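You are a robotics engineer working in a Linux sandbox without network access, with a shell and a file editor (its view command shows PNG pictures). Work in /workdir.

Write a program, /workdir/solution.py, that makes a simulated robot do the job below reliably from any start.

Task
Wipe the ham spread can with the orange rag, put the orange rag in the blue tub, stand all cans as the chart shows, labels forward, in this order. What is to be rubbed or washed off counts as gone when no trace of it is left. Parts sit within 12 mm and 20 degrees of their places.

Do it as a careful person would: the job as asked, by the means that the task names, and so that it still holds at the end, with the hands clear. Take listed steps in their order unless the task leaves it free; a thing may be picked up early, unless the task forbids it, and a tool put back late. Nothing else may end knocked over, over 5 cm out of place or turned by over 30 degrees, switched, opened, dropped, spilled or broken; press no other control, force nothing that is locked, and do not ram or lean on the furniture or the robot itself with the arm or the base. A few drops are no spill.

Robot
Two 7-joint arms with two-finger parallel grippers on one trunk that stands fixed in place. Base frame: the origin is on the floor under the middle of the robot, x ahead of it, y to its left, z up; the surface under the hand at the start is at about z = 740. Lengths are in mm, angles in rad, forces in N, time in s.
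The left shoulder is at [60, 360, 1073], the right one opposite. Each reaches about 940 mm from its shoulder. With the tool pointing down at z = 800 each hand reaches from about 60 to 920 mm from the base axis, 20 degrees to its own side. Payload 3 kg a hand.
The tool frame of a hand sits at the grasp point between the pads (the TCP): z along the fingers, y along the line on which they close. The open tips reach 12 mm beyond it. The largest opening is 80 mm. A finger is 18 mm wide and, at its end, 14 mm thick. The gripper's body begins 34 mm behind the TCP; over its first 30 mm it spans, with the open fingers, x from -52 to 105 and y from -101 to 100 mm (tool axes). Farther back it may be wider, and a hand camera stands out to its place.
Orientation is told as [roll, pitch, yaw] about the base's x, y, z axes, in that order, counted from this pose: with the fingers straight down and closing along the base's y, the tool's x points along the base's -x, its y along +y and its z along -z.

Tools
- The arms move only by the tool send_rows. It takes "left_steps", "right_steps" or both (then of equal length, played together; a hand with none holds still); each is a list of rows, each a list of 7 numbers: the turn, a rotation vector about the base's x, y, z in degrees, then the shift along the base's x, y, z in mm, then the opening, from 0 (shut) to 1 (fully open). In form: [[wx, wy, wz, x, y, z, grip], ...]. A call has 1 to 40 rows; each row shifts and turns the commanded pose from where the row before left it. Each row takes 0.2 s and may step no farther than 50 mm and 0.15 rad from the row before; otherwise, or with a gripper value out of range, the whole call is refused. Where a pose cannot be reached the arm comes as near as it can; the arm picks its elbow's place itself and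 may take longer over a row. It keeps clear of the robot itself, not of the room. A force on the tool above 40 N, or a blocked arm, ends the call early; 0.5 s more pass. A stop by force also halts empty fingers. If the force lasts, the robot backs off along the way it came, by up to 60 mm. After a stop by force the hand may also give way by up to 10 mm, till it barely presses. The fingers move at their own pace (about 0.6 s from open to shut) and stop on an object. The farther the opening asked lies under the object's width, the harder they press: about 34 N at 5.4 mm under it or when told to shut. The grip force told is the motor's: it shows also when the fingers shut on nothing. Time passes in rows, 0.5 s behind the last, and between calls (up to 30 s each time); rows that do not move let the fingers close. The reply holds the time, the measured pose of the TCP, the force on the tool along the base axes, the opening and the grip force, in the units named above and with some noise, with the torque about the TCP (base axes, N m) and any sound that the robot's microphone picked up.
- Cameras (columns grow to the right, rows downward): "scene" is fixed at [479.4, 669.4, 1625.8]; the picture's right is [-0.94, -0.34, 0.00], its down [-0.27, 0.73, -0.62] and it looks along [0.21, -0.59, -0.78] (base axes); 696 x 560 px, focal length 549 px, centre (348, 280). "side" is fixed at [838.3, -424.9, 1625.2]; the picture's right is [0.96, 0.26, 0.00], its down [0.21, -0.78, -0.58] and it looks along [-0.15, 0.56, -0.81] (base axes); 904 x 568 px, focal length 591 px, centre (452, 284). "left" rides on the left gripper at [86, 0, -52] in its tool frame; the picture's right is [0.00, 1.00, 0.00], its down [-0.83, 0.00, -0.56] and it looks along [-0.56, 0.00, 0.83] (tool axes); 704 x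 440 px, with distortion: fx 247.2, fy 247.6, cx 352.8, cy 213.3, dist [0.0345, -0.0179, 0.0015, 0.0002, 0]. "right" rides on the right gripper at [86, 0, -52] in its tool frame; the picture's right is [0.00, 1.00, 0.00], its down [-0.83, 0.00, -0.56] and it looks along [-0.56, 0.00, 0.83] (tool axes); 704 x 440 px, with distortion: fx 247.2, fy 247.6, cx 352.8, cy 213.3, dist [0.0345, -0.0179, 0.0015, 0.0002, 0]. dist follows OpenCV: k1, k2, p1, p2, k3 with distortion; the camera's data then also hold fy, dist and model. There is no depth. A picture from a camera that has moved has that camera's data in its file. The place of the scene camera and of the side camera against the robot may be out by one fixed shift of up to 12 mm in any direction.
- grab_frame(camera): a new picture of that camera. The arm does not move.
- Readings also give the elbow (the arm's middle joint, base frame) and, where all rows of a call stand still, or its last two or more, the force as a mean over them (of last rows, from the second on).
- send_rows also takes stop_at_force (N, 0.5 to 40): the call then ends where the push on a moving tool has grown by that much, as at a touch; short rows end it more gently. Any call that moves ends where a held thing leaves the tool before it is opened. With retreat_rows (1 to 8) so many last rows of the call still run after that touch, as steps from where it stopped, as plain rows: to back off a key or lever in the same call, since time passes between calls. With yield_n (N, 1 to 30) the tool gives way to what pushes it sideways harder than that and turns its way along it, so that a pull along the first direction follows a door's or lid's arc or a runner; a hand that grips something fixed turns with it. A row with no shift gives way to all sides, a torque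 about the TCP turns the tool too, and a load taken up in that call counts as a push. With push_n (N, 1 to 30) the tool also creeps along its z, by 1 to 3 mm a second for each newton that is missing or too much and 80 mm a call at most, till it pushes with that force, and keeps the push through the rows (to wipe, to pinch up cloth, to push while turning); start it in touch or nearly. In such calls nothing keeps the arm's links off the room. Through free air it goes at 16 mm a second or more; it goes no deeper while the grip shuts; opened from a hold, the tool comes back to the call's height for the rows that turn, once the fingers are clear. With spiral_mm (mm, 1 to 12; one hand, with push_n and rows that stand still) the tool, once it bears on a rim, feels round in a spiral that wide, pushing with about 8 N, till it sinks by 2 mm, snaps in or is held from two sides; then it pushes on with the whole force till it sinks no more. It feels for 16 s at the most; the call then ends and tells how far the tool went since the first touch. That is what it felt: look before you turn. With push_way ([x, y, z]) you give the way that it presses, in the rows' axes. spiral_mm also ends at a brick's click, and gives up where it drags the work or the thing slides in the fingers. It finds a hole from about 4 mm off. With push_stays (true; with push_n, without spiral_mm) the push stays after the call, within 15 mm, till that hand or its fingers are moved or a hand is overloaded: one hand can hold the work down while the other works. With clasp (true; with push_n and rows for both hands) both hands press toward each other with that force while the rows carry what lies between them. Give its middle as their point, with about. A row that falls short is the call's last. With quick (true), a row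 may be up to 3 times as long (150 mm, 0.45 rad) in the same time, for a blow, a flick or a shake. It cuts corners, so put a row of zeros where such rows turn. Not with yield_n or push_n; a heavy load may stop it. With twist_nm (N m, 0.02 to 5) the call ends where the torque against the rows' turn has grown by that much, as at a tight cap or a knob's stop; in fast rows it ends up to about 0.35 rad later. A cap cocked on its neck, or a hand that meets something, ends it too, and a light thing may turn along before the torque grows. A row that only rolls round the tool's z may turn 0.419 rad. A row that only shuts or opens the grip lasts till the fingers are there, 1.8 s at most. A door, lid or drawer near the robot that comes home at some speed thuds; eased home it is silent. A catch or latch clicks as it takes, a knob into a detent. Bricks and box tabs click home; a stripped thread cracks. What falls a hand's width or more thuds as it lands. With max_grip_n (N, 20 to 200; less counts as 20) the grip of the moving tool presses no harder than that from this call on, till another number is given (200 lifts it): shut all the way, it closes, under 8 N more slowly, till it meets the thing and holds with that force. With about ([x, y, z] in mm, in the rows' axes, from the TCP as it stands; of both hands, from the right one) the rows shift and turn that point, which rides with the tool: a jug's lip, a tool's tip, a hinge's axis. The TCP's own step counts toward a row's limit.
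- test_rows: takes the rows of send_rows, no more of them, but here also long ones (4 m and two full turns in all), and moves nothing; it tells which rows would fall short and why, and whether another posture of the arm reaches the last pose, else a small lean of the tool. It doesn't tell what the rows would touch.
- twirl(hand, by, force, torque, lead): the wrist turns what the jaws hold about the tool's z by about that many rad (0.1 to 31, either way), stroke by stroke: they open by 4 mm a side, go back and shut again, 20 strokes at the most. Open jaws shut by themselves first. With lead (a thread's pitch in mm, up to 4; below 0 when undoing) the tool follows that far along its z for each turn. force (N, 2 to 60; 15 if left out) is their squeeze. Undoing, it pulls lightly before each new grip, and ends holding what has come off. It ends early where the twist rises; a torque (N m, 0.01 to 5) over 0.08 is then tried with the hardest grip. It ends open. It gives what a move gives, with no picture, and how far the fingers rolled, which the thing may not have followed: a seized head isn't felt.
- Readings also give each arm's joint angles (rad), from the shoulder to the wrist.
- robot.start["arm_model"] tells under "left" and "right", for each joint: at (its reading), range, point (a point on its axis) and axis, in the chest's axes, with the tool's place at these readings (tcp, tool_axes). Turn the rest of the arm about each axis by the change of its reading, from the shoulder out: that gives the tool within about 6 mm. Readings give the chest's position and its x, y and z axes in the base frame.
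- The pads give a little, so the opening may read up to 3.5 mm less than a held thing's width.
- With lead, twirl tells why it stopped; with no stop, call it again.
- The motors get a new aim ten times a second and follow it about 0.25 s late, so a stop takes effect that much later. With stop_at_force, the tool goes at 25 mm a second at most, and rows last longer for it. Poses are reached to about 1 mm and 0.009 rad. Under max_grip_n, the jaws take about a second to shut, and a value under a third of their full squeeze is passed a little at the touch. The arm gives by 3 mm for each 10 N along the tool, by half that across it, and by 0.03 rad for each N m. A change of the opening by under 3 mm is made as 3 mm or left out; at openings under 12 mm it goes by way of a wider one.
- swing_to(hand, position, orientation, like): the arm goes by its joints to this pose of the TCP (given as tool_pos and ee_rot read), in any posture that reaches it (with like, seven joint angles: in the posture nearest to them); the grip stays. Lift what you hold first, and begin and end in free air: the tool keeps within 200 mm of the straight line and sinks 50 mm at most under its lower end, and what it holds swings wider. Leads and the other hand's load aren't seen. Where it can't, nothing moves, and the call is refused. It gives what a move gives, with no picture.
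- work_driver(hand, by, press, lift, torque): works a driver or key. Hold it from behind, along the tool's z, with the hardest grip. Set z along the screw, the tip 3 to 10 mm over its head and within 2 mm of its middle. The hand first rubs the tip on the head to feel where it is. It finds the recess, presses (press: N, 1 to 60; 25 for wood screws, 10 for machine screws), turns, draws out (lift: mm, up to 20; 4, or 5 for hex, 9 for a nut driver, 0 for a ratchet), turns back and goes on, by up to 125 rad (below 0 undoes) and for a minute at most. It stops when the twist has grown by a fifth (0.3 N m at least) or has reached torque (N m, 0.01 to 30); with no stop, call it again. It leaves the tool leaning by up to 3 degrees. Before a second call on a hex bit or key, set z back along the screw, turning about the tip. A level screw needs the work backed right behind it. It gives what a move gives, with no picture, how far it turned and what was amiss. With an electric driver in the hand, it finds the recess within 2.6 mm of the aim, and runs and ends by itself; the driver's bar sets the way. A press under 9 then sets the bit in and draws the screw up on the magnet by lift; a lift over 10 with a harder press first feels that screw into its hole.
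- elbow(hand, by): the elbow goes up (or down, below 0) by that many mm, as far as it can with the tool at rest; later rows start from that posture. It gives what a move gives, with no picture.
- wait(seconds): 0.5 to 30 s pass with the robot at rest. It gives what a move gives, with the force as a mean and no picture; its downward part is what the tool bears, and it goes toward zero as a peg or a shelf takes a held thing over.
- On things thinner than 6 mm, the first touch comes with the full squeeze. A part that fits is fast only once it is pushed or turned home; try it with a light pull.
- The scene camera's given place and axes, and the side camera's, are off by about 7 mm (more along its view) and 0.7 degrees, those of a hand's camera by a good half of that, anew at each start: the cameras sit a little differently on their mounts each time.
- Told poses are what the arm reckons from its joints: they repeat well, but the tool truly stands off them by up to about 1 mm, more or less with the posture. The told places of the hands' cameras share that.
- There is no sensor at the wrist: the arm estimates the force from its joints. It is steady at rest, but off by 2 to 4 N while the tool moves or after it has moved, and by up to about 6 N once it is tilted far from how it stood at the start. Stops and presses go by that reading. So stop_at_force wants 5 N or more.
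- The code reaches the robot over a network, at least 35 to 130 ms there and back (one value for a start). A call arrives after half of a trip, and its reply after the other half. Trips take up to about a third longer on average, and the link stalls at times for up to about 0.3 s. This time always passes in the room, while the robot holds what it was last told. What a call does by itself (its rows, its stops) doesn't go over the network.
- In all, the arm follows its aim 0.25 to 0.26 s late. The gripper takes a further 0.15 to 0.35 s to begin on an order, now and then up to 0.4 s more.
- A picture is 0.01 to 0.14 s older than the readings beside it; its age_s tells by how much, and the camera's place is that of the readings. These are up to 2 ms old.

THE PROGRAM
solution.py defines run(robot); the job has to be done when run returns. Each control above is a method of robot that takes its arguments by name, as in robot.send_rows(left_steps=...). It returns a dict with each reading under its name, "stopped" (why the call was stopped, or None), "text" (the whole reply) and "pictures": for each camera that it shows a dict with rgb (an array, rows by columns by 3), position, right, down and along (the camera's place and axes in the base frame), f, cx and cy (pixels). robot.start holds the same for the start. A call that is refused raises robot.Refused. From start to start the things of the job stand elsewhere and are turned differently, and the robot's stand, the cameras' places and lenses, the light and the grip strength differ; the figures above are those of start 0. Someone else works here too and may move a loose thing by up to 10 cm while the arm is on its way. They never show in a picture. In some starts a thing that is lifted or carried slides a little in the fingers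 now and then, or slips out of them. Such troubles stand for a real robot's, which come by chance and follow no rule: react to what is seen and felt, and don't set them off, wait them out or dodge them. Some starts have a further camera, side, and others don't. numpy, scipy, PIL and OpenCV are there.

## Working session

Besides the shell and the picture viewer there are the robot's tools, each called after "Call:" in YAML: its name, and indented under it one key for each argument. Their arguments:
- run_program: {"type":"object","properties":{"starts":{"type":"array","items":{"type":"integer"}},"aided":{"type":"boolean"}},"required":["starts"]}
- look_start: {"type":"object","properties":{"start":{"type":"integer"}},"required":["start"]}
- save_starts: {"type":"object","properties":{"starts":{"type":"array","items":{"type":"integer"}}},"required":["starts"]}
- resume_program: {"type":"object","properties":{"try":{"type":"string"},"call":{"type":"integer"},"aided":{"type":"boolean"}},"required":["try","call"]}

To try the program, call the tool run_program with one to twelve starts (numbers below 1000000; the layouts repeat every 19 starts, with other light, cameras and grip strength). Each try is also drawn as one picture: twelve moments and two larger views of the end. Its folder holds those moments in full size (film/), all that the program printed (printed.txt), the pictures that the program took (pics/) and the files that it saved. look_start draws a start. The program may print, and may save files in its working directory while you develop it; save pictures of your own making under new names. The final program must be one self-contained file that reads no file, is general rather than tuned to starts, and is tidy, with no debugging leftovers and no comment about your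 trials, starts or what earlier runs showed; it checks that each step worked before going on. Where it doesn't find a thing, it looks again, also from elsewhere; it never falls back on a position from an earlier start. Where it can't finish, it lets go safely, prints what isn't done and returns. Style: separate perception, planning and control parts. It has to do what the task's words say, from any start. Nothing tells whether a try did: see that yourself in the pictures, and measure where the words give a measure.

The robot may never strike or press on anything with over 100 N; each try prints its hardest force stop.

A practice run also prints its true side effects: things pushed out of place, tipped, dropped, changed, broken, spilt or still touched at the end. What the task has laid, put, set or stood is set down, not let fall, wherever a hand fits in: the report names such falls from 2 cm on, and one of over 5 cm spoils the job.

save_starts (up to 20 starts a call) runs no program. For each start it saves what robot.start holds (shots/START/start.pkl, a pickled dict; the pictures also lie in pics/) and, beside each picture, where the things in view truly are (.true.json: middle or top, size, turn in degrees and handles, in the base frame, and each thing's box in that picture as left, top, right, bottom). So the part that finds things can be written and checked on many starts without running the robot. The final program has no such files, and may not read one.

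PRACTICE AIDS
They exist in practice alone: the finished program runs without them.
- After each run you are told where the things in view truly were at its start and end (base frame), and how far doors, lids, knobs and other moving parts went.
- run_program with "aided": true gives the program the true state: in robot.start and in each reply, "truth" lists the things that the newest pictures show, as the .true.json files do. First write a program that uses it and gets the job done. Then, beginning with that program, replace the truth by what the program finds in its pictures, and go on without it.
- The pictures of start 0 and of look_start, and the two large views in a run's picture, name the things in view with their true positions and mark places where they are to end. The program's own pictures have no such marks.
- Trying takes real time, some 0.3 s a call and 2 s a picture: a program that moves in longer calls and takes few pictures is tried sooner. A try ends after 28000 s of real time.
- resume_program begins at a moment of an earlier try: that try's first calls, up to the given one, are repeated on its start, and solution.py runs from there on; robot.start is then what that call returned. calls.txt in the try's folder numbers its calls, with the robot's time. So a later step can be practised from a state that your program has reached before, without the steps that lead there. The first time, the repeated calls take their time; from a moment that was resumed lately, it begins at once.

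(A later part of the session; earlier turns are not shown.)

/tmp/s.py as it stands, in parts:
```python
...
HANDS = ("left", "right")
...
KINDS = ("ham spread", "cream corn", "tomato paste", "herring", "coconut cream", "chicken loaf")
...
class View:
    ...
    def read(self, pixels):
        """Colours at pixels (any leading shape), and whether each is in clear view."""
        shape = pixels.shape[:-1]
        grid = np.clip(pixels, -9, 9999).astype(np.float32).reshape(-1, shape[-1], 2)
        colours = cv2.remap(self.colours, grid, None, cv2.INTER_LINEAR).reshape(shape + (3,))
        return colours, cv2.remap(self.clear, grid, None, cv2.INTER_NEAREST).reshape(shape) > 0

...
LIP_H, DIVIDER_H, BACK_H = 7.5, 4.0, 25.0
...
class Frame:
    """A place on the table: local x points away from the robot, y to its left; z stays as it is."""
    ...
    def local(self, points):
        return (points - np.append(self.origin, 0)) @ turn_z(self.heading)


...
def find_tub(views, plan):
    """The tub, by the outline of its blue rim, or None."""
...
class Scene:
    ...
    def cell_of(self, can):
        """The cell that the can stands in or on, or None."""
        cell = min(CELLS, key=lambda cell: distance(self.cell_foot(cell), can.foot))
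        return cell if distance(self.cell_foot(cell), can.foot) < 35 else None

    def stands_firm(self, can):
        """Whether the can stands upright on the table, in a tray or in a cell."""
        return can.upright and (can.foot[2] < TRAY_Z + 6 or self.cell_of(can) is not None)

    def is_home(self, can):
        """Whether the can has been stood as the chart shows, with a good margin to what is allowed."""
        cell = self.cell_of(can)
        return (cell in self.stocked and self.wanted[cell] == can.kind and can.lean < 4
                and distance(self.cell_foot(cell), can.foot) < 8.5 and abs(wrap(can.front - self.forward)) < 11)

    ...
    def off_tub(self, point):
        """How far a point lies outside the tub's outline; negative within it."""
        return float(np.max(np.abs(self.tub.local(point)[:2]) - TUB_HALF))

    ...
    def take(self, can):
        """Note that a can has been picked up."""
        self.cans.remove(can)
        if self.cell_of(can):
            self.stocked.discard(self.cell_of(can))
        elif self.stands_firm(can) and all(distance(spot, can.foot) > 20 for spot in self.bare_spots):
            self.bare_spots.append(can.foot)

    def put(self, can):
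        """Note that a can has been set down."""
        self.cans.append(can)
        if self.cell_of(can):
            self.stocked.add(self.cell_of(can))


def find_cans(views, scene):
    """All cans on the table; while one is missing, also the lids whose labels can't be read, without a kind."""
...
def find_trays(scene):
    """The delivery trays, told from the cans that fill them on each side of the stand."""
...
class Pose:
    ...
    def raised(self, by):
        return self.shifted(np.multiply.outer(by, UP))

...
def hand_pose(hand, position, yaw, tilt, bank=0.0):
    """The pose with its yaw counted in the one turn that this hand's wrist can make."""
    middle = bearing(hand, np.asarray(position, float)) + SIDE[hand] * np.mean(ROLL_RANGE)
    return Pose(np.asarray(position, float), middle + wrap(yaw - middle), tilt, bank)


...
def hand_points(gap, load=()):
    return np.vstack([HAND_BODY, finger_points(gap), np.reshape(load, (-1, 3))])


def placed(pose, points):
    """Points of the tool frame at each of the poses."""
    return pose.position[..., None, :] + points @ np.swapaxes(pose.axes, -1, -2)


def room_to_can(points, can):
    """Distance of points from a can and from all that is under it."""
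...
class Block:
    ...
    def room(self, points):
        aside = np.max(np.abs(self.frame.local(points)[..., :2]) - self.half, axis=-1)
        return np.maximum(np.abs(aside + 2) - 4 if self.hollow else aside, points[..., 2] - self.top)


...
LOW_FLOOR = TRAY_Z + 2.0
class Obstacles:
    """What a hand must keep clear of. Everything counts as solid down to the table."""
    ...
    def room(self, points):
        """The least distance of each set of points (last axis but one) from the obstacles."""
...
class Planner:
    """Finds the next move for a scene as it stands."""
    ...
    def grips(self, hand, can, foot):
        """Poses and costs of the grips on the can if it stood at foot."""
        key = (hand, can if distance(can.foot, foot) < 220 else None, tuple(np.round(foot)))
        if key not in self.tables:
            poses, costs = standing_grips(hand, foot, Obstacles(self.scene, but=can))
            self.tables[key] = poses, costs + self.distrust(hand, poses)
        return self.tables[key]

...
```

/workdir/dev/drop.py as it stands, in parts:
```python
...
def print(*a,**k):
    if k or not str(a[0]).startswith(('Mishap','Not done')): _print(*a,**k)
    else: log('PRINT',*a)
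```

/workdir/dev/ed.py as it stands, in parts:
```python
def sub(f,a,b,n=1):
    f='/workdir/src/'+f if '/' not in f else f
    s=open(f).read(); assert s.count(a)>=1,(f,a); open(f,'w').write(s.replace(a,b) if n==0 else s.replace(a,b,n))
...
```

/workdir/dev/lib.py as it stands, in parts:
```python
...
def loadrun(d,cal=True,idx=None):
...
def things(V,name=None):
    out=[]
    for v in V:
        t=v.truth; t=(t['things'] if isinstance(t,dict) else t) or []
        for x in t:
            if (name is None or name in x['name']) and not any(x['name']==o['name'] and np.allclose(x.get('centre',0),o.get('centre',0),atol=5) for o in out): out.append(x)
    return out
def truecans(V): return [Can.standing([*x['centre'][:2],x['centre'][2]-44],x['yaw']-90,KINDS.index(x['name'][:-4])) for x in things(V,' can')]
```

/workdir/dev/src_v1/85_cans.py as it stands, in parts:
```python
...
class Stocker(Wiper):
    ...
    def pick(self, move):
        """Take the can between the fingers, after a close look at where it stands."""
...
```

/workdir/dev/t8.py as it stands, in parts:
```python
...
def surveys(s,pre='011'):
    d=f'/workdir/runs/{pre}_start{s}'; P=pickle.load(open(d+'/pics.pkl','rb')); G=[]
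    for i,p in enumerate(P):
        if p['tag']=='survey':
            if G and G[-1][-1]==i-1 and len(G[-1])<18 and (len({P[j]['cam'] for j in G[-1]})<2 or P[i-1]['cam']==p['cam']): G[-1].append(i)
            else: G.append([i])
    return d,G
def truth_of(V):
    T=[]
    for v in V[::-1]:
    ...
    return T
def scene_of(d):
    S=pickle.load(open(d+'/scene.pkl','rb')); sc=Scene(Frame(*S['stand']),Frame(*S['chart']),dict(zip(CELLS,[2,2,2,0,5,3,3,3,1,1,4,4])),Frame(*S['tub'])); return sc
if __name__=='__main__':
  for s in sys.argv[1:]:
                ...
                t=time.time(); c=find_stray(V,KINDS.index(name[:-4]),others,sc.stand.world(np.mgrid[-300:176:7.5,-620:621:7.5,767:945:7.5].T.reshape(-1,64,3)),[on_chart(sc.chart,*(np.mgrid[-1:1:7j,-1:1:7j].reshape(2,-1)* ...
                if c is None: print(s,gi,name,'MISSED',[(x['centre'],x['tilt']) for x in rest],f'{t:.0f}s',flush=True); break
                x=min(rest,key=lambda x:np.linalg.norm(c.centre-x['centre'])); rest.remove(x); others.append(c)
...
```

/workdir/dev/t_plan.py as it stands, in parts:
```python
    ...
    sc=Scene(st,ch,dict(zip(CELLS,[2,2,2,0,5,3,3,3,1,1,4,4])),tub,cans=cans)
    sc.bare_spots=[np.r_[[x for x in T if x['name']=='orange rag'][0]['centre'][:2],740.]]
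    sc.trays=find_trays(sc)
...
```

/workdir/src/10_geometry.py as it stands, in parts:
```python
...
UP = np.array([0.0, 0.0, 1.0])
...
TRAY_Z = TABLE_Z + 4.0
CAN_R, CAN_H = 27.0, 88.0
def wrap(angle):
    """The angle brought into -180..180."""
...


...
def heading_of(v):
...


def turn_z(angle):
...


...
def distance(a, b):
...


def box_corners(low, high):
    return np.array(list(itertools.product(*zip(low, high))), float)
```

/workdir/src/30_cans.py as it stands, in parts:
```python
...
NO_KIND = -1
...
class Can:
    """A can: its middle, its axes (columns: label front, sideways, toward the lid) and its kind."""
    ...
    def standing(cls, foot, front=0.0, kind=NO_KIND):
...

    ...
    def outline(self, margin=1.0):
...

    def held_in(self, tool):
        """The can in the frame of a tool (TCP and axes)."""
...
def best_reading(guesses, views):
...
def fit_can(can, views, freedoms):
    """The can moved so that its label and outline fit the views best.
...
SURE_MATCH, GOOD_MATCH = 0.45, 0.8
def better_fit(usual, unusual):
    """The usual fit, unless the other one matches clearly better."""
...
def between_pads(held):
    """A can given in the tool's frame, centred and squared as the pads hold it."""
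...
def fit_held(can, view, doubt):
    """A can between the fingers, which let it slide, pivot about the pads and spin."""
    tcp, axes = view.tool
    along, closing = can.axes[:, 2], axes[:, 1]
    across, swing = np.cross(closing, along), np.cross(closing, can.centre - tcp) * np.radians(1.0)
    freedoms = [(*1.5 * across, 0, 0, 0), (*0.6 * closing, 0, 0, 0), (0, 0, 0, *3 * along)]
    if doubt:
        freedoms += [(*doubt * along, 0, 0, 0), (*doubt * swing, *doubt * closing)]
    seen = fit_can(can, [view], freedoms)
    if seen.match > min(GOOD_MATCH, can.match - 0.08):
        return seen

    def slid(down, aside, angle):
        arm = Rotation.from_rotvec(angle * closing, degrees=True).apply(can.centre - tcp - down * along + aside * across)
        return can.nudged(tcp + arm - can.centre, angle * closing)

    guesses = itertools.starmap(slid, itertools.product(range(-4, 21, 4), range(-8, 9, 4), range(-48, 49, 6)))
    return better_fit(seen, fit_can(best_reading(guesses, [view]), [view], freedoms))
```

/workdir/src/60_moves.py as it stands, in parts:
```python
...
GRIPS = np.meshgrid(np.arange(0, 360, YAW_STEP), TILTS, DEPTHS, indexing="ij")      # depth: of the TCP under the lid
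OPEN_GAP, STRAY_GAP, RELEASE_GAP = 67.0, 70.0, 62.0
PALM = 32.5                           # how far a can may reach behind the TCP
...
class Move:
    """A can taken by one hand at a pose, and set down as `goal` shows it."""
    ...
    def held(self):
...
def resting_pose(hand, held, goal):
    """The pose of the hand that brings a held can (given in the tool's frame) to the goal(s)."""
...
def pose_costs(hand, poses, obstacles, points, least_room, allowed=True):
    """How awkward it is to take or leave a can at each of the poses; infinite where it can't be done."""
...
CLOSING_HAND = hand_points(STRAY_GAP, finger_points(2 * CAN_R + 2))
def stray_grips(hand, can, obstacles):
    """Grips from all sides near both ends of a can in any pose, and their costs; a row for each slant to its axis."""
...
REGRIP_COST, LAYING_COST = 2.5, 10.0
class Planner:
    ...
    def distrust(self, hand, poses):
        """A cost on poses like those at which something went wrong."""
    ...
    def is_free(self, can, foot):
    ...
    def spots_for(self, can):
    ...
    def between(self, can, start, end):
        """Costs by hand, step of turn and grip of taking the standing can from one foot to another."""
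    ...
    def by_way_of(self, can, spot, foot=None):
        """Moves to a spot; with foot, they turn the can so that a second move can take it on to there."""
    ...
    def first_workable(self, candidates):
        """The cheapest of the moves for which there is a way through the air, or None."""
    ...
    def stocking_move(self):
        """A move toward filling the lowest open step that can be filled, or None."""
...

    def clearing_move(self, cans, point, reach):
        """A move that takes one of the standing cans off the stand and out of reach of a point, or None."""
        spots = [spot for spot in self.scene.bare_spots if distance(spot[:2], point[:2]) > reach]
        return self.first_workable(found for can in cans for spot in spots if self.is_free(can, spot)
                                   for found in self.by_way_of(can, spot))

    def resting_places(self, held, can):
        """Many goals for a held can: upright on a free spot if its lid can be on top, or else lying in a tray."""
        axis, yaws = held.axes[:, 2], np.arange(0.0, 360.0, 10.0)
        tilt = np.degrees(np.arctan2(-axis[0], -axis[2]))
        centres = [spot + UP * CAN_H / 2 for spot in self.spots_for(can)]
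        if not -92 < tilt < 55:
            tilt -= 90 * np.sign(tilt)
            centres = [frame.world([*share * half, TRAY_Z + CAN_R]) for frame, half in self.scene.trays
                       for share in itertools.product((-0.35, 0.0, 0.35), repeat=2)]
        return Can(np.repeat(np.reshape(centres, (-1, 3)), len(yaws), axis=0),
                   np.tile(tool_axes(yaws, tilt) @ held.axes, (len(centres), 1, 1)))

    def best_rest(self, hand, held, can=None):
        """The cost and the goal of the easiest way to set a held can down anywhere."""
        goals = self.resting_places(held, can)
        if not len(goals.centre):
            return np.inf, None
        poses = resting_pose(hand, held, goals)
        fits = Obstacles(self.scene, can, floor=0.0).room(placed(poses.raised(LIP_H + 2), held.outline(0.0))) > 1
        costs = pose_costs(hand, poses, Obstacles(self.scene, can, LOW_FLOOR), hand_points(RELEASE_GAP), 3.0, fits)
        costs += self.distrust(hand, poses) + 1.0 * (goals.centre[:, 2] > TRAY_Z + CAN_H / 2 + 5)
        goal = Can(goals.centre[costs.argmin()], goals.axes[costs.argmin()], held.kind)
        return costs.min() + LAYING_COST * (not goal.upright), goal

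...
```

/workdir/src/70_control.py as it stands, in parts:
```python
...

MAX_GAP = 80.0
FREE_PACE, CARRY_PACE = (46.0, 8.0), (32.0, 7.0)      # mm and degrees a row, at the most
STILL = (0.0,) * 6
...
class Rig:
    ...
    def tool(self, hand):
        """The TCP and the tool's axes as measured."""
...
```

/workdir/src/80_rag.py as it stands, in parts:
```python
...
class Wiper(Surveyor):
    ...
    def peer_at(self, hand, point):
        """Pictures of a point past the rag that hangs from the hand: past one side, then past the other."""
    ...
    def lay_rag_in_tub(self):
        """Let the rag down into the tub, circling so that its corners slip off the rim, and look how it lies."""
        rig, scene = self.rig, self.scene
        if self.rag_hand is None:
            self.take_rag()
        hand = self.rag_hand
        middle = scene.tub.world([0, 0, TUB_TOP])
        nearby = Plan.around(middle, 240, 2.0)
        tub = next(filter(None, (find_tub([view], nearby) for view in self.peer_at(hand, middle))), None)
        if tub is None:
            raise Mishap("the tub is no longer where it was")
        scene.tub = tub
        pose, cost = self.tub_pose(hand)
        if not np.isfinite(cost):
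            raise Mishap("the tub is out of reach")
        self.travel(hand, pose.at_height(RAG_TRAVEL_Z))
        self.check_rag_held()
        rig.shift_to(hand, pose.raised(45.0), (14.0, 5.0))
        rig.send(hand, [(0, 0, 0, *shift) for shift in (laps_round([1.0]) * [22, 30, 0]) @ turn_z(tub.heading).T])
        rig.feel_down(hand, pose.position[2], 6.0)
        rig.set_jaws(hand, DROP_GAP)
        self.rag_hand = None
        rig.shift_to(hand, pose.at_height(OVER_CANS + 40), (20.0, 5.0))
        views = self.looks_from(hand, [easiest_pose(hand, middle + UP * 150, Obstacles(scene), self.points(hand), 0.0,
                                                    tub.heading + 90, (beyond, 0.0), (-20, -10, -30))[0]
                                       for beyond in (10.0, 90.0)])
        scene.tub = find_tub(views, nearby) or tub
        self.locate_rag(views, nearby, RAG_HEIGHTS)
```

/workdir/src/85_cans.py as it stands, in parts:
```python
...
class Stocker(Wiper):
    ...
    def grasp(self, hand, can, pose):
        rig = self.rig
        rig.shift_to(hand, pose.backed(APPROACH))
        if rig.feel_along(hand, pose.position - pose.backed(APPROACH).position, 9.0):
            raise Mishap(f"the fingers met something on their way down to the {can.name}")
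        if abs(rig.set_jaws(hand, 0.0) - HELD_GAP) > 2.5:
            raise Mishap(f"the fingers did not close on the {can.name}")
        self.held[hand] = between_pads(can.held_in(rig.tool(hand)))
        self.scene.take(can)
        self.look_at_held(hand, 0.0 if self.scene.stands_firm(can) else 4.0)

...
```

View /workdir/dev/v.png

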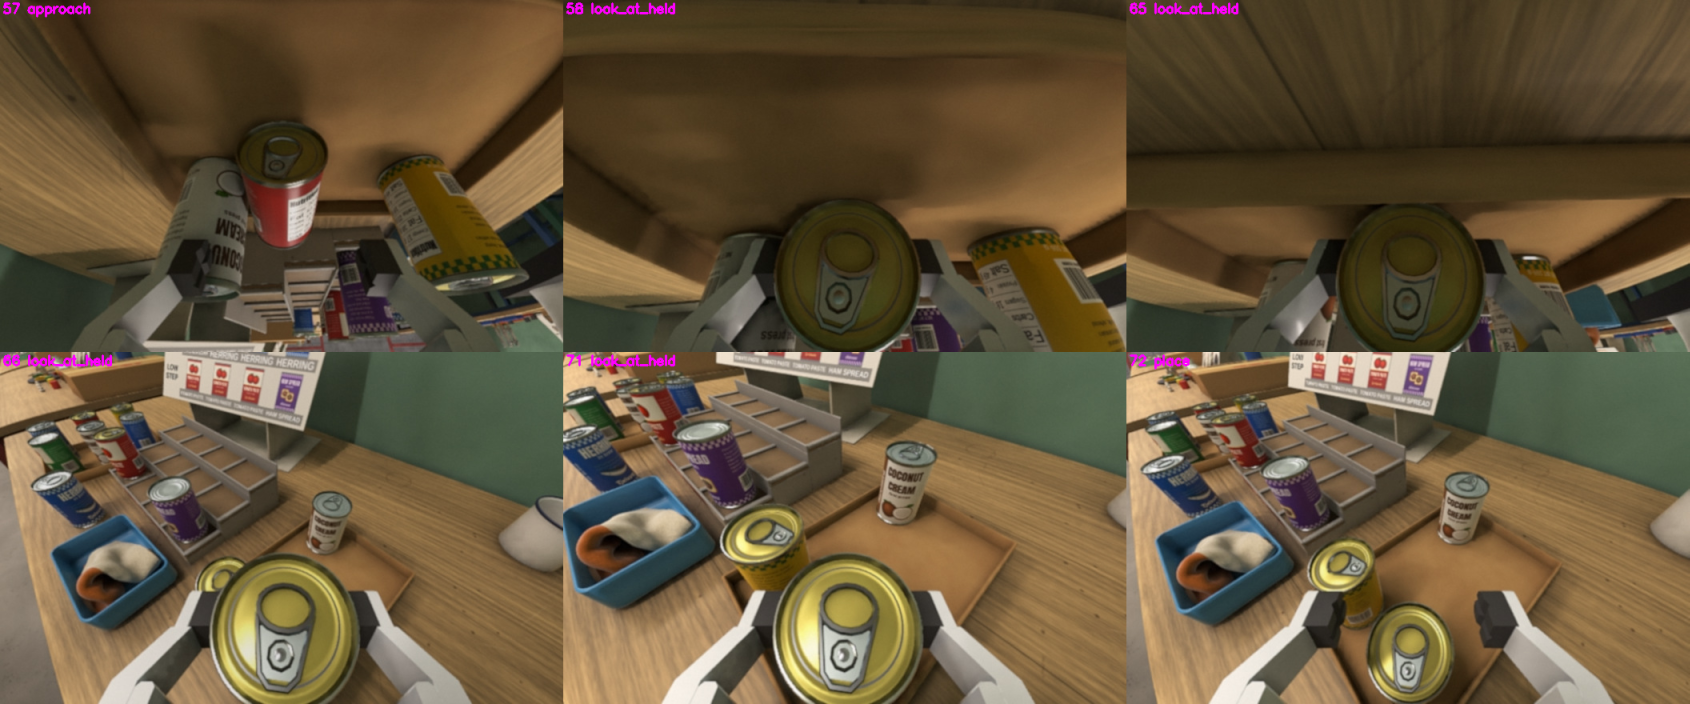

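```bash
cd /workdir && cat > /tmp/e3.py <<'EOF'
exec(open('/workdir/dev/ed.py').read())
sub('30_cans.py','''    """A can between the fingers, which let it slide, pivot about the pads and spin."""
''','''    """A can between the fingers, which let it slide, pivot about the pads and spin.

    If its label showed well before and now does not, it is looked for farther off.
    """
''')
sub('30_cans.py','''    if seen.match > min(GOOD_MATCH, can.match - 0.08):
        return seen
''','''    if can.match < 0.65 or seen.match > min(GOOD_MATCH, can.match - 0.08):
        return seen
''')
sub('30_cans.py','''    return better_fit(seen, fit_can(best_reading(guesses, [view]), [view], freedoms))
''','''    far_off = fit_can(best_reading(guesses, [view]), [view], freedoms)
    return better_fit(seen, far_off) if far_off.match > can.match - 0.15 else seen
''')
sub('85_cans.py','between_pads(can.held_in(rig.tool(hand)))','between_pads(replace(can, match=0.0).held_in(rig.tool(hand)))')
between('60_moves.py','    def clearing_move(','    def resting_places(','''    def clearing_move(self, can, spots):
        """A move that takes a standing can to one of the spots, or None."""
        return self.first_workable(found for spot in spots for found in self.by_way_of(can, spot))

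''')
between('60_moves.py','    def best_rest(',None,'''    def lying_costs(self, goals, obstacles):
        """How awkward it would be to take each of many lying cans by its lid end."""
        axes = goals.axes[..., 2]
        return LAYING_COST + np.min([
            pose_costs(hand, hand_pose(hand, goals.centre + 30 * axes + 6 * UP, heading_of(-axes), np.full(len(axes), 30.0)),
                       obstacles, hand_points(MAX_GAP), 3.0) for hand in self.hands], axis=0).clip(max=LAYING_COST)

    def best_rest(self, hand, held, can=None):
        """The cost and the goal of the easiest way to set a held can down anywhere."""
        goals, obstacles = self.resting_places(held, can), Obstacles(self.scene, can, LOW_FLOOR)
        if not len(goals.centre):
            return np.inf, None
        poses = resting_pose(hand, held, goals)
        fits = Obstacles(self.scene, can, floor=0.0).room(placed(poses.raised(LIP_H + 2), held.outline(0.0))) > 1
        costs = pose_costs(hand, poses, obstacles, hand_points(RELEASE_GAP), 3.0, fits) + self.distrust(hand, poses)
        if goals.axes[0, 2, 2] > 0.5:
            costs += goals.centre[:, 2] > TRAY_Z + CAN_H / 2 + 5          # rather not on the stand
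        else:
            costs += self.lying_costs(goals, obstacles)
        return costs.min(), Can(goals.centre[costs.argmin()], goals.axes[costs.argmin()], held.kind)

    def rescues(self, can, obstacles):
        """Moves that stand a stray can up or, failing that, lay it down handily in a tray; with their costs."""
        for hand in self.hands:
            poses, costs = stray_grips(hand, can, obstacles)
            for row, table in enumerate(costs + self.distrust(hand, poses)):
                if np.isfinite(table.min()):
                    move = Move(hand, can, poses[row, table.argmin()], can)
                    cost, goal = self.best_rest(hand, move.held, can)
                    if cost < 2 * LAYING_COST:
                        yield table.min() + cost, replace(move, goal=goal)

    def rescue_move(self, can):
        """A move that takes up a stray can, or one of the cans that bar the way to it; or None."""
        scene, obstacles = self.scene, Obstacles(self.scene, can, LOW_FLOOR)
        move = self.first_workable(self.rescues(can, obstacles))
        if move:
            return move

        def bars(other, pose):
            return room_to_can(placed(pose, CLOSING_HAND), other).min() < 5

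        movable = [other for other in obstacles.cans if scene.stands_firm(other) and other.kind != NO_KIND]
        obstacles.cans = [other for other in obstacles.cans if other not in movable]
        ways = [(cost, way, [other for other in movable if bars(other, way.pick)])
                for cost, way in self.rescues(can, obstacles)]
        for _, way, barring in sorted(ways, key=lambda found: found[0] + LAYING_COST * len(found[2]))[:4]:
            poses = way.pick, resting_pose(way.hand, way.held, way.goal)
            spots = [spot for spot in self.spots_for(None) if not any(bars(Can.standing(spot), pose) for pose in poses)]
            moves = [self.clearing_move(other, spots) for other in barring]
            if 0 < len(moves) <= len(spots) and all(moves):
                return moves[0]
        return None

    def next_move(self):
        """First pick up strays, then stock the stand; if it is blocked, take wrong cans out of it."""
        scene = self.scene
        strays = sorted((can for can in scene.cans if not scene.stands_firm(can)), key=lambda can: -can.centre[2])
        misplaced = [can for can in scene.cans if scene.stands_firm(can) and scene.cell_of(can)
                     and can.kind != NO_KIND and not scene.is_home(can)]
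        spots = [spot for spot in scene.bare_spots if self.is_free(None, spot)]
        return (first_found(map(self.rescue_move, strays)) or self.stocking_move()
                or first_found(self.clearing_move(can, spots) for can in misplaced))
''')
sub('10_geometry.py','''def box_corners(''','''def first_found(results):
    """The first of the results that is not None, or None."""
    return next(filter(None, results), None)


def box_corners(''')
sub('80_rag.py','next(filter(None, (find_tub([view], nearby) for view in self.peer_at(hand, middle))), None)','first_found(find_tub([view], nearby) for view in self.peer_at(hand, middle))')
sub('70_control.py','MAX_GAP = 80.0\n','')
sub('60_moves.py','OPEN_GAP, STRAY_GAP, RELEASE_GAP = 67.0, 70.0, 62.0','MAX_GAP, STRAY_GAP, OPEN_GAP, RELEASE_GAP = 80.0, 70.0, 67.0, 62.0')
EOF
python3 /tmp/e3.py
cat > dev/t9.py <<'EOF'
# full find_cans on surveys with strays -> cases for the planner
exec(open('/workdir/dev/t8.py').read().split("if __name__")[0])
os.makedirs('/workdir/dev/cases',exist_ok=True)
for a in sys.argv[1:]:
    pre,s,*only=a.split(':'); d,G=surveys(s,pre); sc=scene_of(d); last=None
    V,_=loadrun(d,idx=G[0]); sc.cans=truecans(V); sc.trays=find_trays(sc); spots=[c.foot for c in sc.cans]; rag=np.r_[things(V,'orange rag')[0]['centre'][:2],740.]
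    for gi,g in enumerate(G):
        if gi==0 or only and str(gi) not in only: continue
        V,_=loadrun(d,idx=g); T=truth_of(V)
        mk=lambda x:Can(np.array(x['centre']),turn_z(x['yaw']-90),KINDS.index(x['name'][:-4]))
        up=[x for x in T if x['tilt']<2 and (x['centre'][2]<790 or sc.cell_of(mk(x)))]; st=[x for x in T if x not in up]
        if last is not None and all(any(np.linalg.norm(np.subtract(x['centre'],o['centre']))<15 for o in last) for x in st) or not st: continue
        last=st; t=time.time(); sc.cans=[]; cans=find_cans(V,sc); t=time.time()-t; out=[]
        for x in T:
            c=min(cans,key=lambda c:distance(c.centre,np.array(x['centre']))); e=distance(c.centre,np.array(x['centre']))
            if e>20: out.append(f"MISSED {x['name'][:7]} {x['centre']} {x['tilt']}")
            elif x in st or e>4 or c.name!=x['name'] or c.kind<0 or c.lean>2 or abs(wrap(c.front-x['yaw']+90))>5: out.append(f"{'' if x in st else 'ODD '}{x['name'][:7]}/{c.kind} e{e:.1f} L{c.lean:.0f}/{x['tilt']} m{c.match:.2f}")
        out+=[f"FALSE {c.kind} {c.centre} L{c.lean:.0f} m{c.match:.2f}" for c in cans if all(distance(c.centre,np.array(x['centre']))>20 for x in T)]
        print(a,gi,f'{t:.0f}s',len(T),'|'.join(out),flush=True)
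        pickle.dump(dict(d=d,cans=[astuple(c) for c in cans],trays=[(f.origin,f.heading,h) for f,h in sc.trays],spots=[rag]+spots),open(f'/workdir/dev/cases/{pre}_{s}_{gi}.pkl','wb'))
EOF
export OMP_NUM_THREADS=1; (python3 dev/t9.py 011:120 011:132 011:133 011:136 012:160 012:161 > /tmp/p1 2>&1 &) ; timeout 570 python3 dev/t9.py 011:140 011:144 011:147 011:153 012:162 012:163 > /tmp/p2 2>&1; cat /tmp/p1 /tmp/p2
```

```text
011:120 5 19s 12 ham spr/0 e0.7 L65/66 m0.86
011:120 6 28s 12 ham spr/0 e0.6 L65/66 m0.86|tomato /2 e0.4 L92/92 m0.87
011:132 2 17s 12 tomato /2 e0.6 L76/76 m0.80
011:132 3 26s 12 tomato /2 e1.0 L76/76 m0.80|herring/3 e0.9 L33/33 m0.87
011:132 4 35s 12 herring/3 e0.8 L90/90 m0.82|tomato /2 e1.1 L76/76 m0.82|herring/3 e1.0 L33/33 m0.88
011:132 5 67s 11 coconut/4 e0.9 L90/90 m0.87|tomato /2 e0.9 L76/76 m0.81|herring/3 e1.4 L33/33 m0.88
011:132 6 86s 11 coconut/4 e1.0 L89/90 m0.87|coconut/4 e1.0 L90/90 m0.85|tomato /2 e0.8 L76/76 m0.80|herring/3 e0.9 L33/33 m0.88
011:133 1 20s 12 tomato /2 e1.2 L62/62 m0.87
011:133 2 31s 12 tomato /2 e1.5 L61/62 m0.87|tomato /2 e1.4 L91/90 m0.85
011:133 3 29s 12 tomato /2 e1.1 L62/61 m0.88|tomato /2 e1.2 L90/90 m0.86|MISSED herring [871.0, -29.0, 767.0] 90|FALSE 3 [452.19 111.4  788.  ] L0 m0.50
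011:133 5 93s 12 ham spr/0 e1.0 L4/4 m0.79|tomato /2 e1.1 L61/60 m0.87|MISSED coconut [800.0, 18.0, 829.0] 119|tomato /2 e1.0 L90/90 m0.86|herring/3 e0.8 L90/90 m0.59
011:140 2 19s 12 tomato /2 e0.9 L77/76 m0.77
011:140 3 28s 12 herring/3 e1.3 L45/45 m0.86|tomato /2 e1.2 L76/76 m0.77
011:140 7 26s 12 herring/3 e1.7 L54/55 m0.87|tomato /2 e1.1 L77/76 m0.75
011:144 1 67s 12 MISSED ham spr [594.0, -264.0, 794.0] 115
011:147 1 16s 12 ham spr/0 e0.4 L90/90 m0.83
011:147 3 25s 12 ham spr/0 e0.6 L90/90 m0.82|chicken/5 e0.7 L90/90 m0.87
011:147 4 32s 12 ham spr/0 e0.6 L90/90 m0.83|herring/3 e0.8 L90/90 m0.79|chicken/5 e0.8 L90/90 m0.76
011:147 5 80s 12 MISSED ham spr [634.0, -154.0, 767.0] 90|herring/3 e0.9 L90/90 m0.78|chicken/5 e0.8 L90/90 m0.90|cream c/1 e1.0 L167/166 m0.84|FALSE -1 [ 841.82 -136.4   850.  ] L0 m0.00
011:147 7 52s 12 ham spr/0 e0.7 L91/90 m0.88|herring/3 e0.8 L90/90 m0.79|herring/3 e0.9 L95/94 m0.82|ODD coconut/4 e4.5 L0/0 m0.66|chicken/5 e0.7 L90/90 m0.73|cream c/1 e1.0 L167/166 m0.83
011:153 2 19s 12 tomato /2 e0.2 L80/80 m0.91
011:153 3 25s 12 tomato /2 e0.6 L86/86 m0.90|tomato /2 e0.5 L89/90 m0.83
011:153 4 36s 12 herring/3 e0.3 L67/68 m0.87|tomato /2 e0.3 L85/86 m0.90|tomato /2 e0.6 L90/90 m0.81
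011:153 6 134s 11 MISSED cream c [978.0, 292.0, 771.0] 90|herring/3 e0.4 L67/68 m0.87|tomato /2 e0.5 L86/86 m0.92|tomato /2 e0.8 L90/90 m0.81
```

```bash
cd /workdir && grep -h find_cans runs/010*/log.txt runs/012*/log.txt | grep -oE "/0\.[0-9]+" | sort | uniq -c | head -30 | tr '\n' ' '; cat > dev/t10.py <<'EOF'
# rescue planning on saved cases: each stray on its own
exec(open('/workdir/dev/t8.py').read().split("if __name__")[0])
seen=[]
def load(f):
    C=pickle.load(open(f,'rb')); sc=scene_of(C['d']); sc.cans=[Can(*c) for c in C['cans']]; sc.trays=[(Frame(o,h),s) for o,h,s in C['trays']]; sc.bare_spots=list(C['spots'])
    sc.stocked={sc.cell_of(c) for c in sc.cans}-{None}; return sc
if __name__=='__main__':
 for f in sorted(sum((glob.glob(f'/workdir/dev/cases/*{a}*.pkl') for a in sys.argv[1:]),[])):
  for i,c in enumerate(load(f).cans):
    sc=load(f); can=sc.cans[i]
    if sc.stands_firm(can) or any(distance(can.centre,o)<12 for o in seen): continue
    seen.append(can.centre); sc.cans=[o for o in sc.cans if o is can or sc.stands_firm(o)]; out=[]; t=time.time(); c0=can
    while len(out)<6:
        mv=Planner(sc).rescue_move(can)
        if mv is None: out.append('STUCK'); break
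        e=resting_pose(mv.hand,mv.held,mv.goal); sc.take(mv.can); sc.put(mv.goal)
        if mv.can is can:
            out.append(f'{mv.hand[0]} t{mv.pick.tilt:.0f}>{e.tilt:.0f} b{mv.pick.bank:.0f} L{mv.goal.lean:.0f}'); can=mv.goal
            if can.upright: break
        else: out.append('clear')
    print(f[-13:-4],c0.centre.round(),'st',sc.stand.local(c0.centre)[:2].round(),'axis',c0.axes[:,2],f'tub {sc.off_tub(c0.centre):.0f} {time.time()-t:.0f}s','|'.join(out),flush=True)
EOF
export OMP_NUM_THREADS=1; timeout 560 python3 dev/t9.py 011:153:7 012:162:1:2:3:4:5 012:163; tail -n +12 /tmp/p1
```

```text
      2 /0.00       1 /0.17       2 /0.29       1 /0.47       2 /0.51       2 /0.52       1 /0.56       2 /0.57       3 /0.58       2 /0.59       5 /0.60       1 /0.61       2 /0.62       6 /0.63       2 /0.65       9 /0.67      10 /0.68      27 /0.69      36 /0.70      17 /0.71      25 /0.72      22 /0.73      17 /0.74      28 /0.75      17 /0.76      26 /0.77      18 /0.78      27 /0.79      39 /0.80      45 /0.81 011:153:7 7 194s 10 MISSED cream c [978.0, 292.0, 771.0] 90|herring/3 e1.2 L61/61 m0.81|tomato /2 e0.5 L86/86 m0.92|tomato /2 e0.7 L90/90 m0.81|FALSE -1 [836.42 121.47 850.  ] L0 m0.00
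012:162:1:2:3:4:5 1 19s 12 tomato /2 e1.1 L60/59 m0.85
012:162:1:2:3:4:5 4 19s 12 herring/3 e1.2 L90/90 m0.76
012:162:1:2:3:4:5 5 20s 12 herring/3 e1.8 L89/90 m0.82
012:163 1 19s 12 tomato /2 e1.9 L90/90 m0.84
012:163 5 18s 12 herring/3 e2.1 L91/90 m0.67
011:133 6 169s 12 ham spr/0 e1.2 L4/4 m0.83|tomato /2 e1.1 L90/90 m0.78|coconut/-1 e8.9 L0/180 m0.00|MISSED coconut [800.0, 18.0, 829.0] 119|tomato /2 e1.1 L90/90 m0.86|herring/3 e0.4 L90/90 m0.63
011:136 2 19s 12 tomato /2 e0.9 L91/90 m0.87
011:136 3 28s 12 tomato /2 e1.7 L113/113 m0.85|tomato /2 e1.0 L90/90 m0.89
011:136 6 39s 12 tomato /2 e1.5 L113/113 m0.84|herring/3 e1.1 L1/0 m0.84|tomato /2 e0.9 L90/90 m0.89
012:160 1 15s 12 tomato /2 e1.2 L10/10 m0.87
012:160 2 20s 12 tomato /2 e1.5 L90/90 m0.81
012:161 1 16s 12 tomato /2 e1.6 L90/90 m0.73
012:161 3 72s 12 tomato /2 e1.5 L90/90 m0.78|MISSED herring [1029.0, 151.0, 767.0] 90
```

```bash
cd /workdir && export OMP_NUM_THREADS=1; sleep 120; timeout 440 python3 dev/t10.py 01; tail -n +12 /tmp/p1
```

```text
011_120_5 [ 724. -136.  783.] st [ -78. -189.] axis [0.   0.91 0.42] tub 66 1s r t-35>30 b-7 L0
011_120_6 [772. 109. 817.] st [-12.  52.] axis [ 0.35  0.93 -0.04] tub 127 4s clear|l t2>-90 b17 L0
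011_132_2 [ 733. -352.  781.] st [ -58. -340.] axis [-0.36 -0.9   0.24] tub 179 4s clear|r t31>-45 b1 L0
011_132_3 [ 771. -198.  799.] st [ -20. -186.] axis [0.07 0.54 0.84] tub 109 1s r t-3>30 b-1 L0
011_132_4 [571. 128. 767.] st [-222.  139.] axis [-0.63  0.77 -0.01] tub 150 2s r t-45>45 b3 L0
011_132_5 [657. 179. 767.] st [-136.  190.] axis [-0.95  0.3   0.01] tub 201 1s l t-0>-90 b7 L0
011_132_6 [ 625. -315.  771.] st [-166. -303.] axis [-0.12 -0.99  0.  ] tub 142 1s r t-0>-90 b2 L0
011_133_1 [690. 423. 846.] st [-28. 288.] axis [-0.85  0.23  0.47] tub 363 1s l t62>0 b-2 L0
011_133_2 [629. -20. 768.] st [-170. -136.] axis [-0.85 -0.53 -0.01] tub 47 1s STUCK
011_133_5 [872. -29. 767.] st [  67. -190.] axis [0.99 0.16 0.01] tub 277 0s STUCK
011_133_6 [823. 429. 772.] st [104. 269.] axis [0.61 0.79 0.01] tub 416 1s l t-0>-90 b16 L0
011_136_2 [ 571. -307.  768.] st [-203. -284.] axis [-0.43  0.9  -0.01] tub 104 1s l t16>-75 b2 L0
011_136_3 [663.  54. 784.] st [-137.   82.] axis [-0.91  0.14 -0.39] tub 107 2s r t23>-90 b1 L0
011_136_6 [809.  58. 917.] st [ 9. 96.] axis [-0.01  0.    1.  ] tub 156 1s l t16>15 b0 L0
011_140_2 [ 782. -343.  781.] st [ -29. -357.] axis [-0.18 -0.96  0.23] tub 143 4s clear|r t-47>30 b4 L0
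011_140_3 [718. 196. 791.] st [-78. 183.] axis [ 0.16 -0.69  0.71] tub 237 1s l t-0>45 b-2 L0
011_140_7 [693. 192. 788.] st [-103.  180.] axis [ 0.2  -0.79  0.58] tub 230 1s r t-9>-60 b-21 L0
011_147_1 [ 713. -164.  794.] st [-66. -31.] axis [ 0.18  0.98 -0.  ] tub 110 4s clear|l t0>-90 b15 L0
011_147_3 [864.  32. 766.] st [ 46. 190.] axis [ 0.98 -0.19  0.  ] tub 272 0s STUCK
011_147_4 [616. 153. 767.] st [-220.  262.] axis [0.97 0.25 0.  ] tub 290 2s l t-0>-90 b-3 L0
011_147_5 [ 698. -160.  812.] st [-82. -30.] axis [-0.22  0.05 -0.97] tub 95 10s clear|STUCK
011_147_7 [ 633. -154.  767.] st [-146.  -37.] axis [ 0.07  1.   -0.01] tub 32 8s clear|clear|l t1>-90 b15 L0
011_147_7 [790. -38. 814.] st [-13. 106.] axis [ 0.44  0.89 -0.09] tub 194 3s clear|l t5>-90 b16 L0
011_153_2 [707. -16. 800.] st [-107. -137.] axis [-0.74  0.65  0.17] tub 55 6s clear|r t-35>45 b9 L0
011_153_3 [719. 175. 793.] st [-62.  49.] axis [-0.12  0.99  0.08] tub 85 0s l t-4>-90 b8 L0
011_153_3 [681. -28. 767.] st [-134. -144.] axis [0.08 1.   0.01] tub 32 1s STUCK
011_153_4 [788. 159. 830.] st [ 3. 22.] axis [ 0.88 -0.26  0.39] tub 108 1s l t-8>-75 b-1 L0
012_160_1 [722. 151. 810.] st [-67. 112.] axis [0.16 0.07 0.98] tub 117 1s l t0>0 b-10 L0
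012_160_2 [625. 219. 768.] st [-160.  184.] axis [ 0.87  0.49 -0.01] tub 195 6s clear|l t30>-60 b-2 L0
012_161_1 [605.  16. 766.] st [-179.   21.] axis [-0.98  0.22 -0.01] tub 33 1s STUCK
012_162_1 [773. 241. 798.] st [  1. 201.] axis [ 0.76 -0.41  0.51] tub 231 1s l t-14>45 b8 L0
012_162_4 [888. 251. 766.] st [117. 205.] axis [ 0.71 -0.7  -0.  ] tub 243 1s STUCK
012_162_5 [712. 314. 770.] st [-57. 276.] axis [ 0.49 -0.87  0.02] tub 304 6s STUCK
012_163_1 [ 727. -487.  771.] st [  22. -294.] axis [-0.29 -0.96  0.01] tub 135 5s STUCK
012_163_5 [659. -30. 769.] st [-149.  136.] axis [ 0.55  0.83 -0.01] tub 156 5s clear|l t1>-90 b11 L0
011:133 6 169s 12 ham spr/0 e1.2 L4/4 m0.83|tomato /2 e1.1 L90/90 m0.78|coconut/-1 e8.9 L0/180 m0.00|MISSED coconut [800.0, 18.0, 829.0] 119|tomato /2 e1.1 L90/90 m0.86|herring/3 e0.4 L90/90 m0.63
011:136 2 19s 12 tomato /2 e0.9 L91/90 m0.87
011:136 3 28s 12 tomato /2 e1.7 L113/113 m0.85|tomato /2 e1.0 L90/90 m0.89
011:136 6 39s 12 tomato /2 e1.5 L113/113 m0.84|herring/3 e1.1 L1/0 m0.84|tomato /2 e0.9 L90/90 m0.89
012:160 1 15s 12 tomato /2 e1.2 L10/10 m0.87
012:160 2 20s 12 tomato /2 e1.5 L90/90 m0.81
012:161 1 16s 12 tomato /2 e1.6 L90/90 m0.73
012:161 3 72s 12 tomato /2 e1.5 L90/90 m0.78|MISSED herring [1029.0, 151.0, 767.0] 90
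```

```bash
cd /workdir && cat > /tmp/t.py <<'EOF'
exec(open('/workdir/dev/t10.py').read().split("if __name__=='__main__':\n for")[0])
for f,pt in (('011_133_2',(629,-20,768)),('012_163_1',(727,-487,771)),('012_162_5',(712,314,770)),('012_162_4',(888,251,766))):
    sc=load(f'/workdir/dev/cases/{f}.pkl'); can=min(sc.cans,key=lambda c:distance(c.centre,np.array(pt))); sc.cans=[o for o in sc.cans if o is can or sc.stands_firm(o)]
    print(f,can.centre,can.axes[:,2],'tub local',sc.tub.local(can.lid),sc.tub.local(can.foot),[ (fr.local(can.lid),h) for fr,h in sc.trays])
    P=Planner(sc); ob=Obstacles(sc,can,LOW_FLOOR); mov=ob.cans; ob.cans=[]
    print('spots',len(P.spots_for(None)))
    for h in HANDS:
        poses,costs=stray_grips(h,can,ob)
        for row,t in enumerate(costs):
            if np.isfinite(t.min()):
                mv=Move(h,can,poses[row,t.argmin()],can); c,g=P.best_rest(h,mv.held,can)
                print(' ',h,row*15-180,f'{t.min():.1f} yaw {mv.pick.yaw:.0f} t {mv.pick.tilt:.0f} rest {c:.1f}',g and g.centre,[o.centre.round().tolist() for o in mov if room_to_can(placed(mv.pick,CLOSING_HAND),o).min()<5])
EOF
OMP_NUM_THREADS=1 python3 /tmp/t.py
```

```text
011_133_2 [629.   -19.75 767.66] [-0.85 -0.53 -0.01] tub local [ 70.33 -32.32 767.22] [123.62  37.69 768.09] [(array([-204.75, -452.82,  767.22]), array([127.02,  85.77])), (array([-142.94,  133.85,  767.22]), array([126.95,  86.5 ]))]
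spots 15
  left -120 3.7 yaw 32 t -29 rest inf [705.06 394.81 771.  ] [[733.0, 19.0, 806.0]]
  left -105 2.3 yaw 32 t -14 rest inf [705.06 394.81 771.  ] [[733.0, 19.0, 806.0]]
  left 105 4.8 yaw -148 t 14 rest inf [705.06 394.81 771.  ] [[733.0, 19.0, 806.0]]
  right -105 2.1 yaw 32 t -14 rest inf [705.06 394.81 771.  ] [[733.0, 19.0, 806.0]]
  right 105 5.5 yaw 212 t 14 rest inf [705.06 394.81 771.  ] [[733.0, 19.0, 806.0]]
012_163_1 [ 726.61 -487.25  771.09] [-0.29 -0.96  0.01] tub local [ 170.39 -253.26  771.41] [ 182.79 -166.14  770.76] [(array([-615.03, -131.33,  771.41]), array([ 86.39, 126.86])), (array([-14.65, -31.46, 771.41]), array([ 86.22, 127.33]))]
spots 13
  right -135 6.5 yaw 73 t -45 rest inf [803.87  55.   771.  ] [[624.0, -438.0, 788.0], [782.0, -491.0, 788.0]]
  right -120 3.5 yaw 73 t -30 rest inf [803.87  55.   771.  ] [[624.0, -438.0, 788.0], [782.0, -491.0, 788.0]]
  right -105 1.9 yaw 73 t -15 rest inf [803.87  55.   771.  ] [[624.0, -438.0, 788.0], [782.0, -491.0, 788.0]]
  right -90 0.1 yaw 73 t -0 rest 7.8 [612. -85. 784.] [[624.0, -438.0, 788.0], [782.0, -491.0, 788.0]]
  right -75 1.4 yaw 73 t 15 rest 6.5 [612. -85. 784.] [[668.0, -555.0, 788.0], [782.0, -491.0, 788.0]]
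  right -60 2.8 yaw 73 t 30 rest 5.2 [612. -85. 784.] [[668.0, -555.0, 788.0], [782.0, -491.0, 788.0]]
  right 45 4.9 yaw -107 t -45 rest 3.2 [ 597. -519.  788.] [[668.0, -555.0, 788.0], [782.0, -491.0, 788.0]]
  right 60 3.6 yaw -107 t -30 rest inf [803.87  55.   771.  ] [[668.0, -555.0, 788.0], [782.0, -491.0, 788.0]]
  right 75 2.1 yaw -107 t -15 rest inf [803.87  55.   771.  ] [[668.0, -555.0, 788.0], [782.0, -491.0, 788.0]]
  right 90 1.1 yaw -107 t 0 rest inf [803.87  55.   771.  ] [[668.0, -555.0, 788.0], [624.0, -438.0, 788.0], [782.0, -491.0, 788.0]]
012_162_5 [711.73 313.74 769.71] [ 0.49 -0.87  0.02] tub local [138.46 340.49 770.52] [ 95.01 417.   768.89] [(array([-38.56, -74.58, 770.52]), array([127.45,  86.14])), (array([532.86, 167.9 , 770.52]), array([ 86.32, 127.19]))]
spots 13
  left -135 5.0 yaw 120 t -46 rest 24.1 [691.84 371.79 771.  ] []
  left -120 3.9 yaw 120 t -31 rest 22.6 [691.84 371.79 771.  ] []
  left 45 6.8 yaw -60 t -44 rest 3.1 [730. 398. 788.] [[775.0, 160.0, 828.0], [711.0, 158.0, 806.0], [769.0, 322.0, 788.0]]
  left 60 4.5 yaw -60 t -29 rest 15.9 [712.53 315.15 771.  ] [[769.0, 322.0, 788.0]]
  left 75 3.5 yaw -61 t -14 rest 17.1 [691.84 371.79 771.  ] [[769.0, 322.0, 788.0]]
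  left 90 2.9 yaw -61 t 1 rest 20.2 [702.18 343.47 771.  ] [[769.0, 322.0, 788.0]]
  left 105 1.8 yaw -60 t 16 rest 21.5 [691.84 371.79 771.  ] []
  left 120 3.4 yaw -60 t 31 rest 22.9 [712.53 315.15 771.  ] []
012_162_4 [888.08 250.76 765.83] [ 0.71 -0.7  -0.  ] tub local [324.38 284.84 765.77] [261.78 346.69 765.89] [(array([ 116.97, -190.66,  765.77]), array([127.45,  86.14])), (array([525.07, -26.02, 765.77]), array([ 86.32, 127.19]))]
spots 14
  left 105 5.5 yaw -45 t 15 rest 21.5 [702.18 343.47 771.  ] [[758.0, 318.0, 788.0]]
  left 120 4.2 yaw -45 t 30 rest 23.5 [691.84 371.79 771.  ] [[758.0, 318.0, 788.0]]
```

```bash
cd /workdir && cat > /tmp/t.py <<'EOF'
exec(open('/workdir/dev/t10.py').read().split("if __name__=='__main__':\n for")[0])
for f,pt in (('012_163_1',(727,-487,771)),):
    sc=load(f'/workdir/dev/cases/{f}.pkl'); can=min(sc.cans,key=lambda c:distance(c.centre,np.array(pt)))
    P=Planner(sc)
    for o in sc.cans:
        if o is not can and o.centre[1]<-400: print(o.centre,o.lean,[P.grips(h,o,o.foot)[1].min() for h in HANDS],P.clearing_move(o,P.spots_for(None)) is not None)
EOF
OMP_NUM_THREADS=1 python3 /tmp/t.py
```

```text
[ 667.87 -554.97  788.  ] 0.0 [np.float64(inf), np.float64(1.41372548243831)] True
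[ 624.24 -438.07  788.  ] 0.0 [np.float64(inf), np.float64(0.0007030180458816382)] True
[ 782.13 -490.64  788.  ] 0.0 [np.float64(inf), np.float64(inf)] False
```

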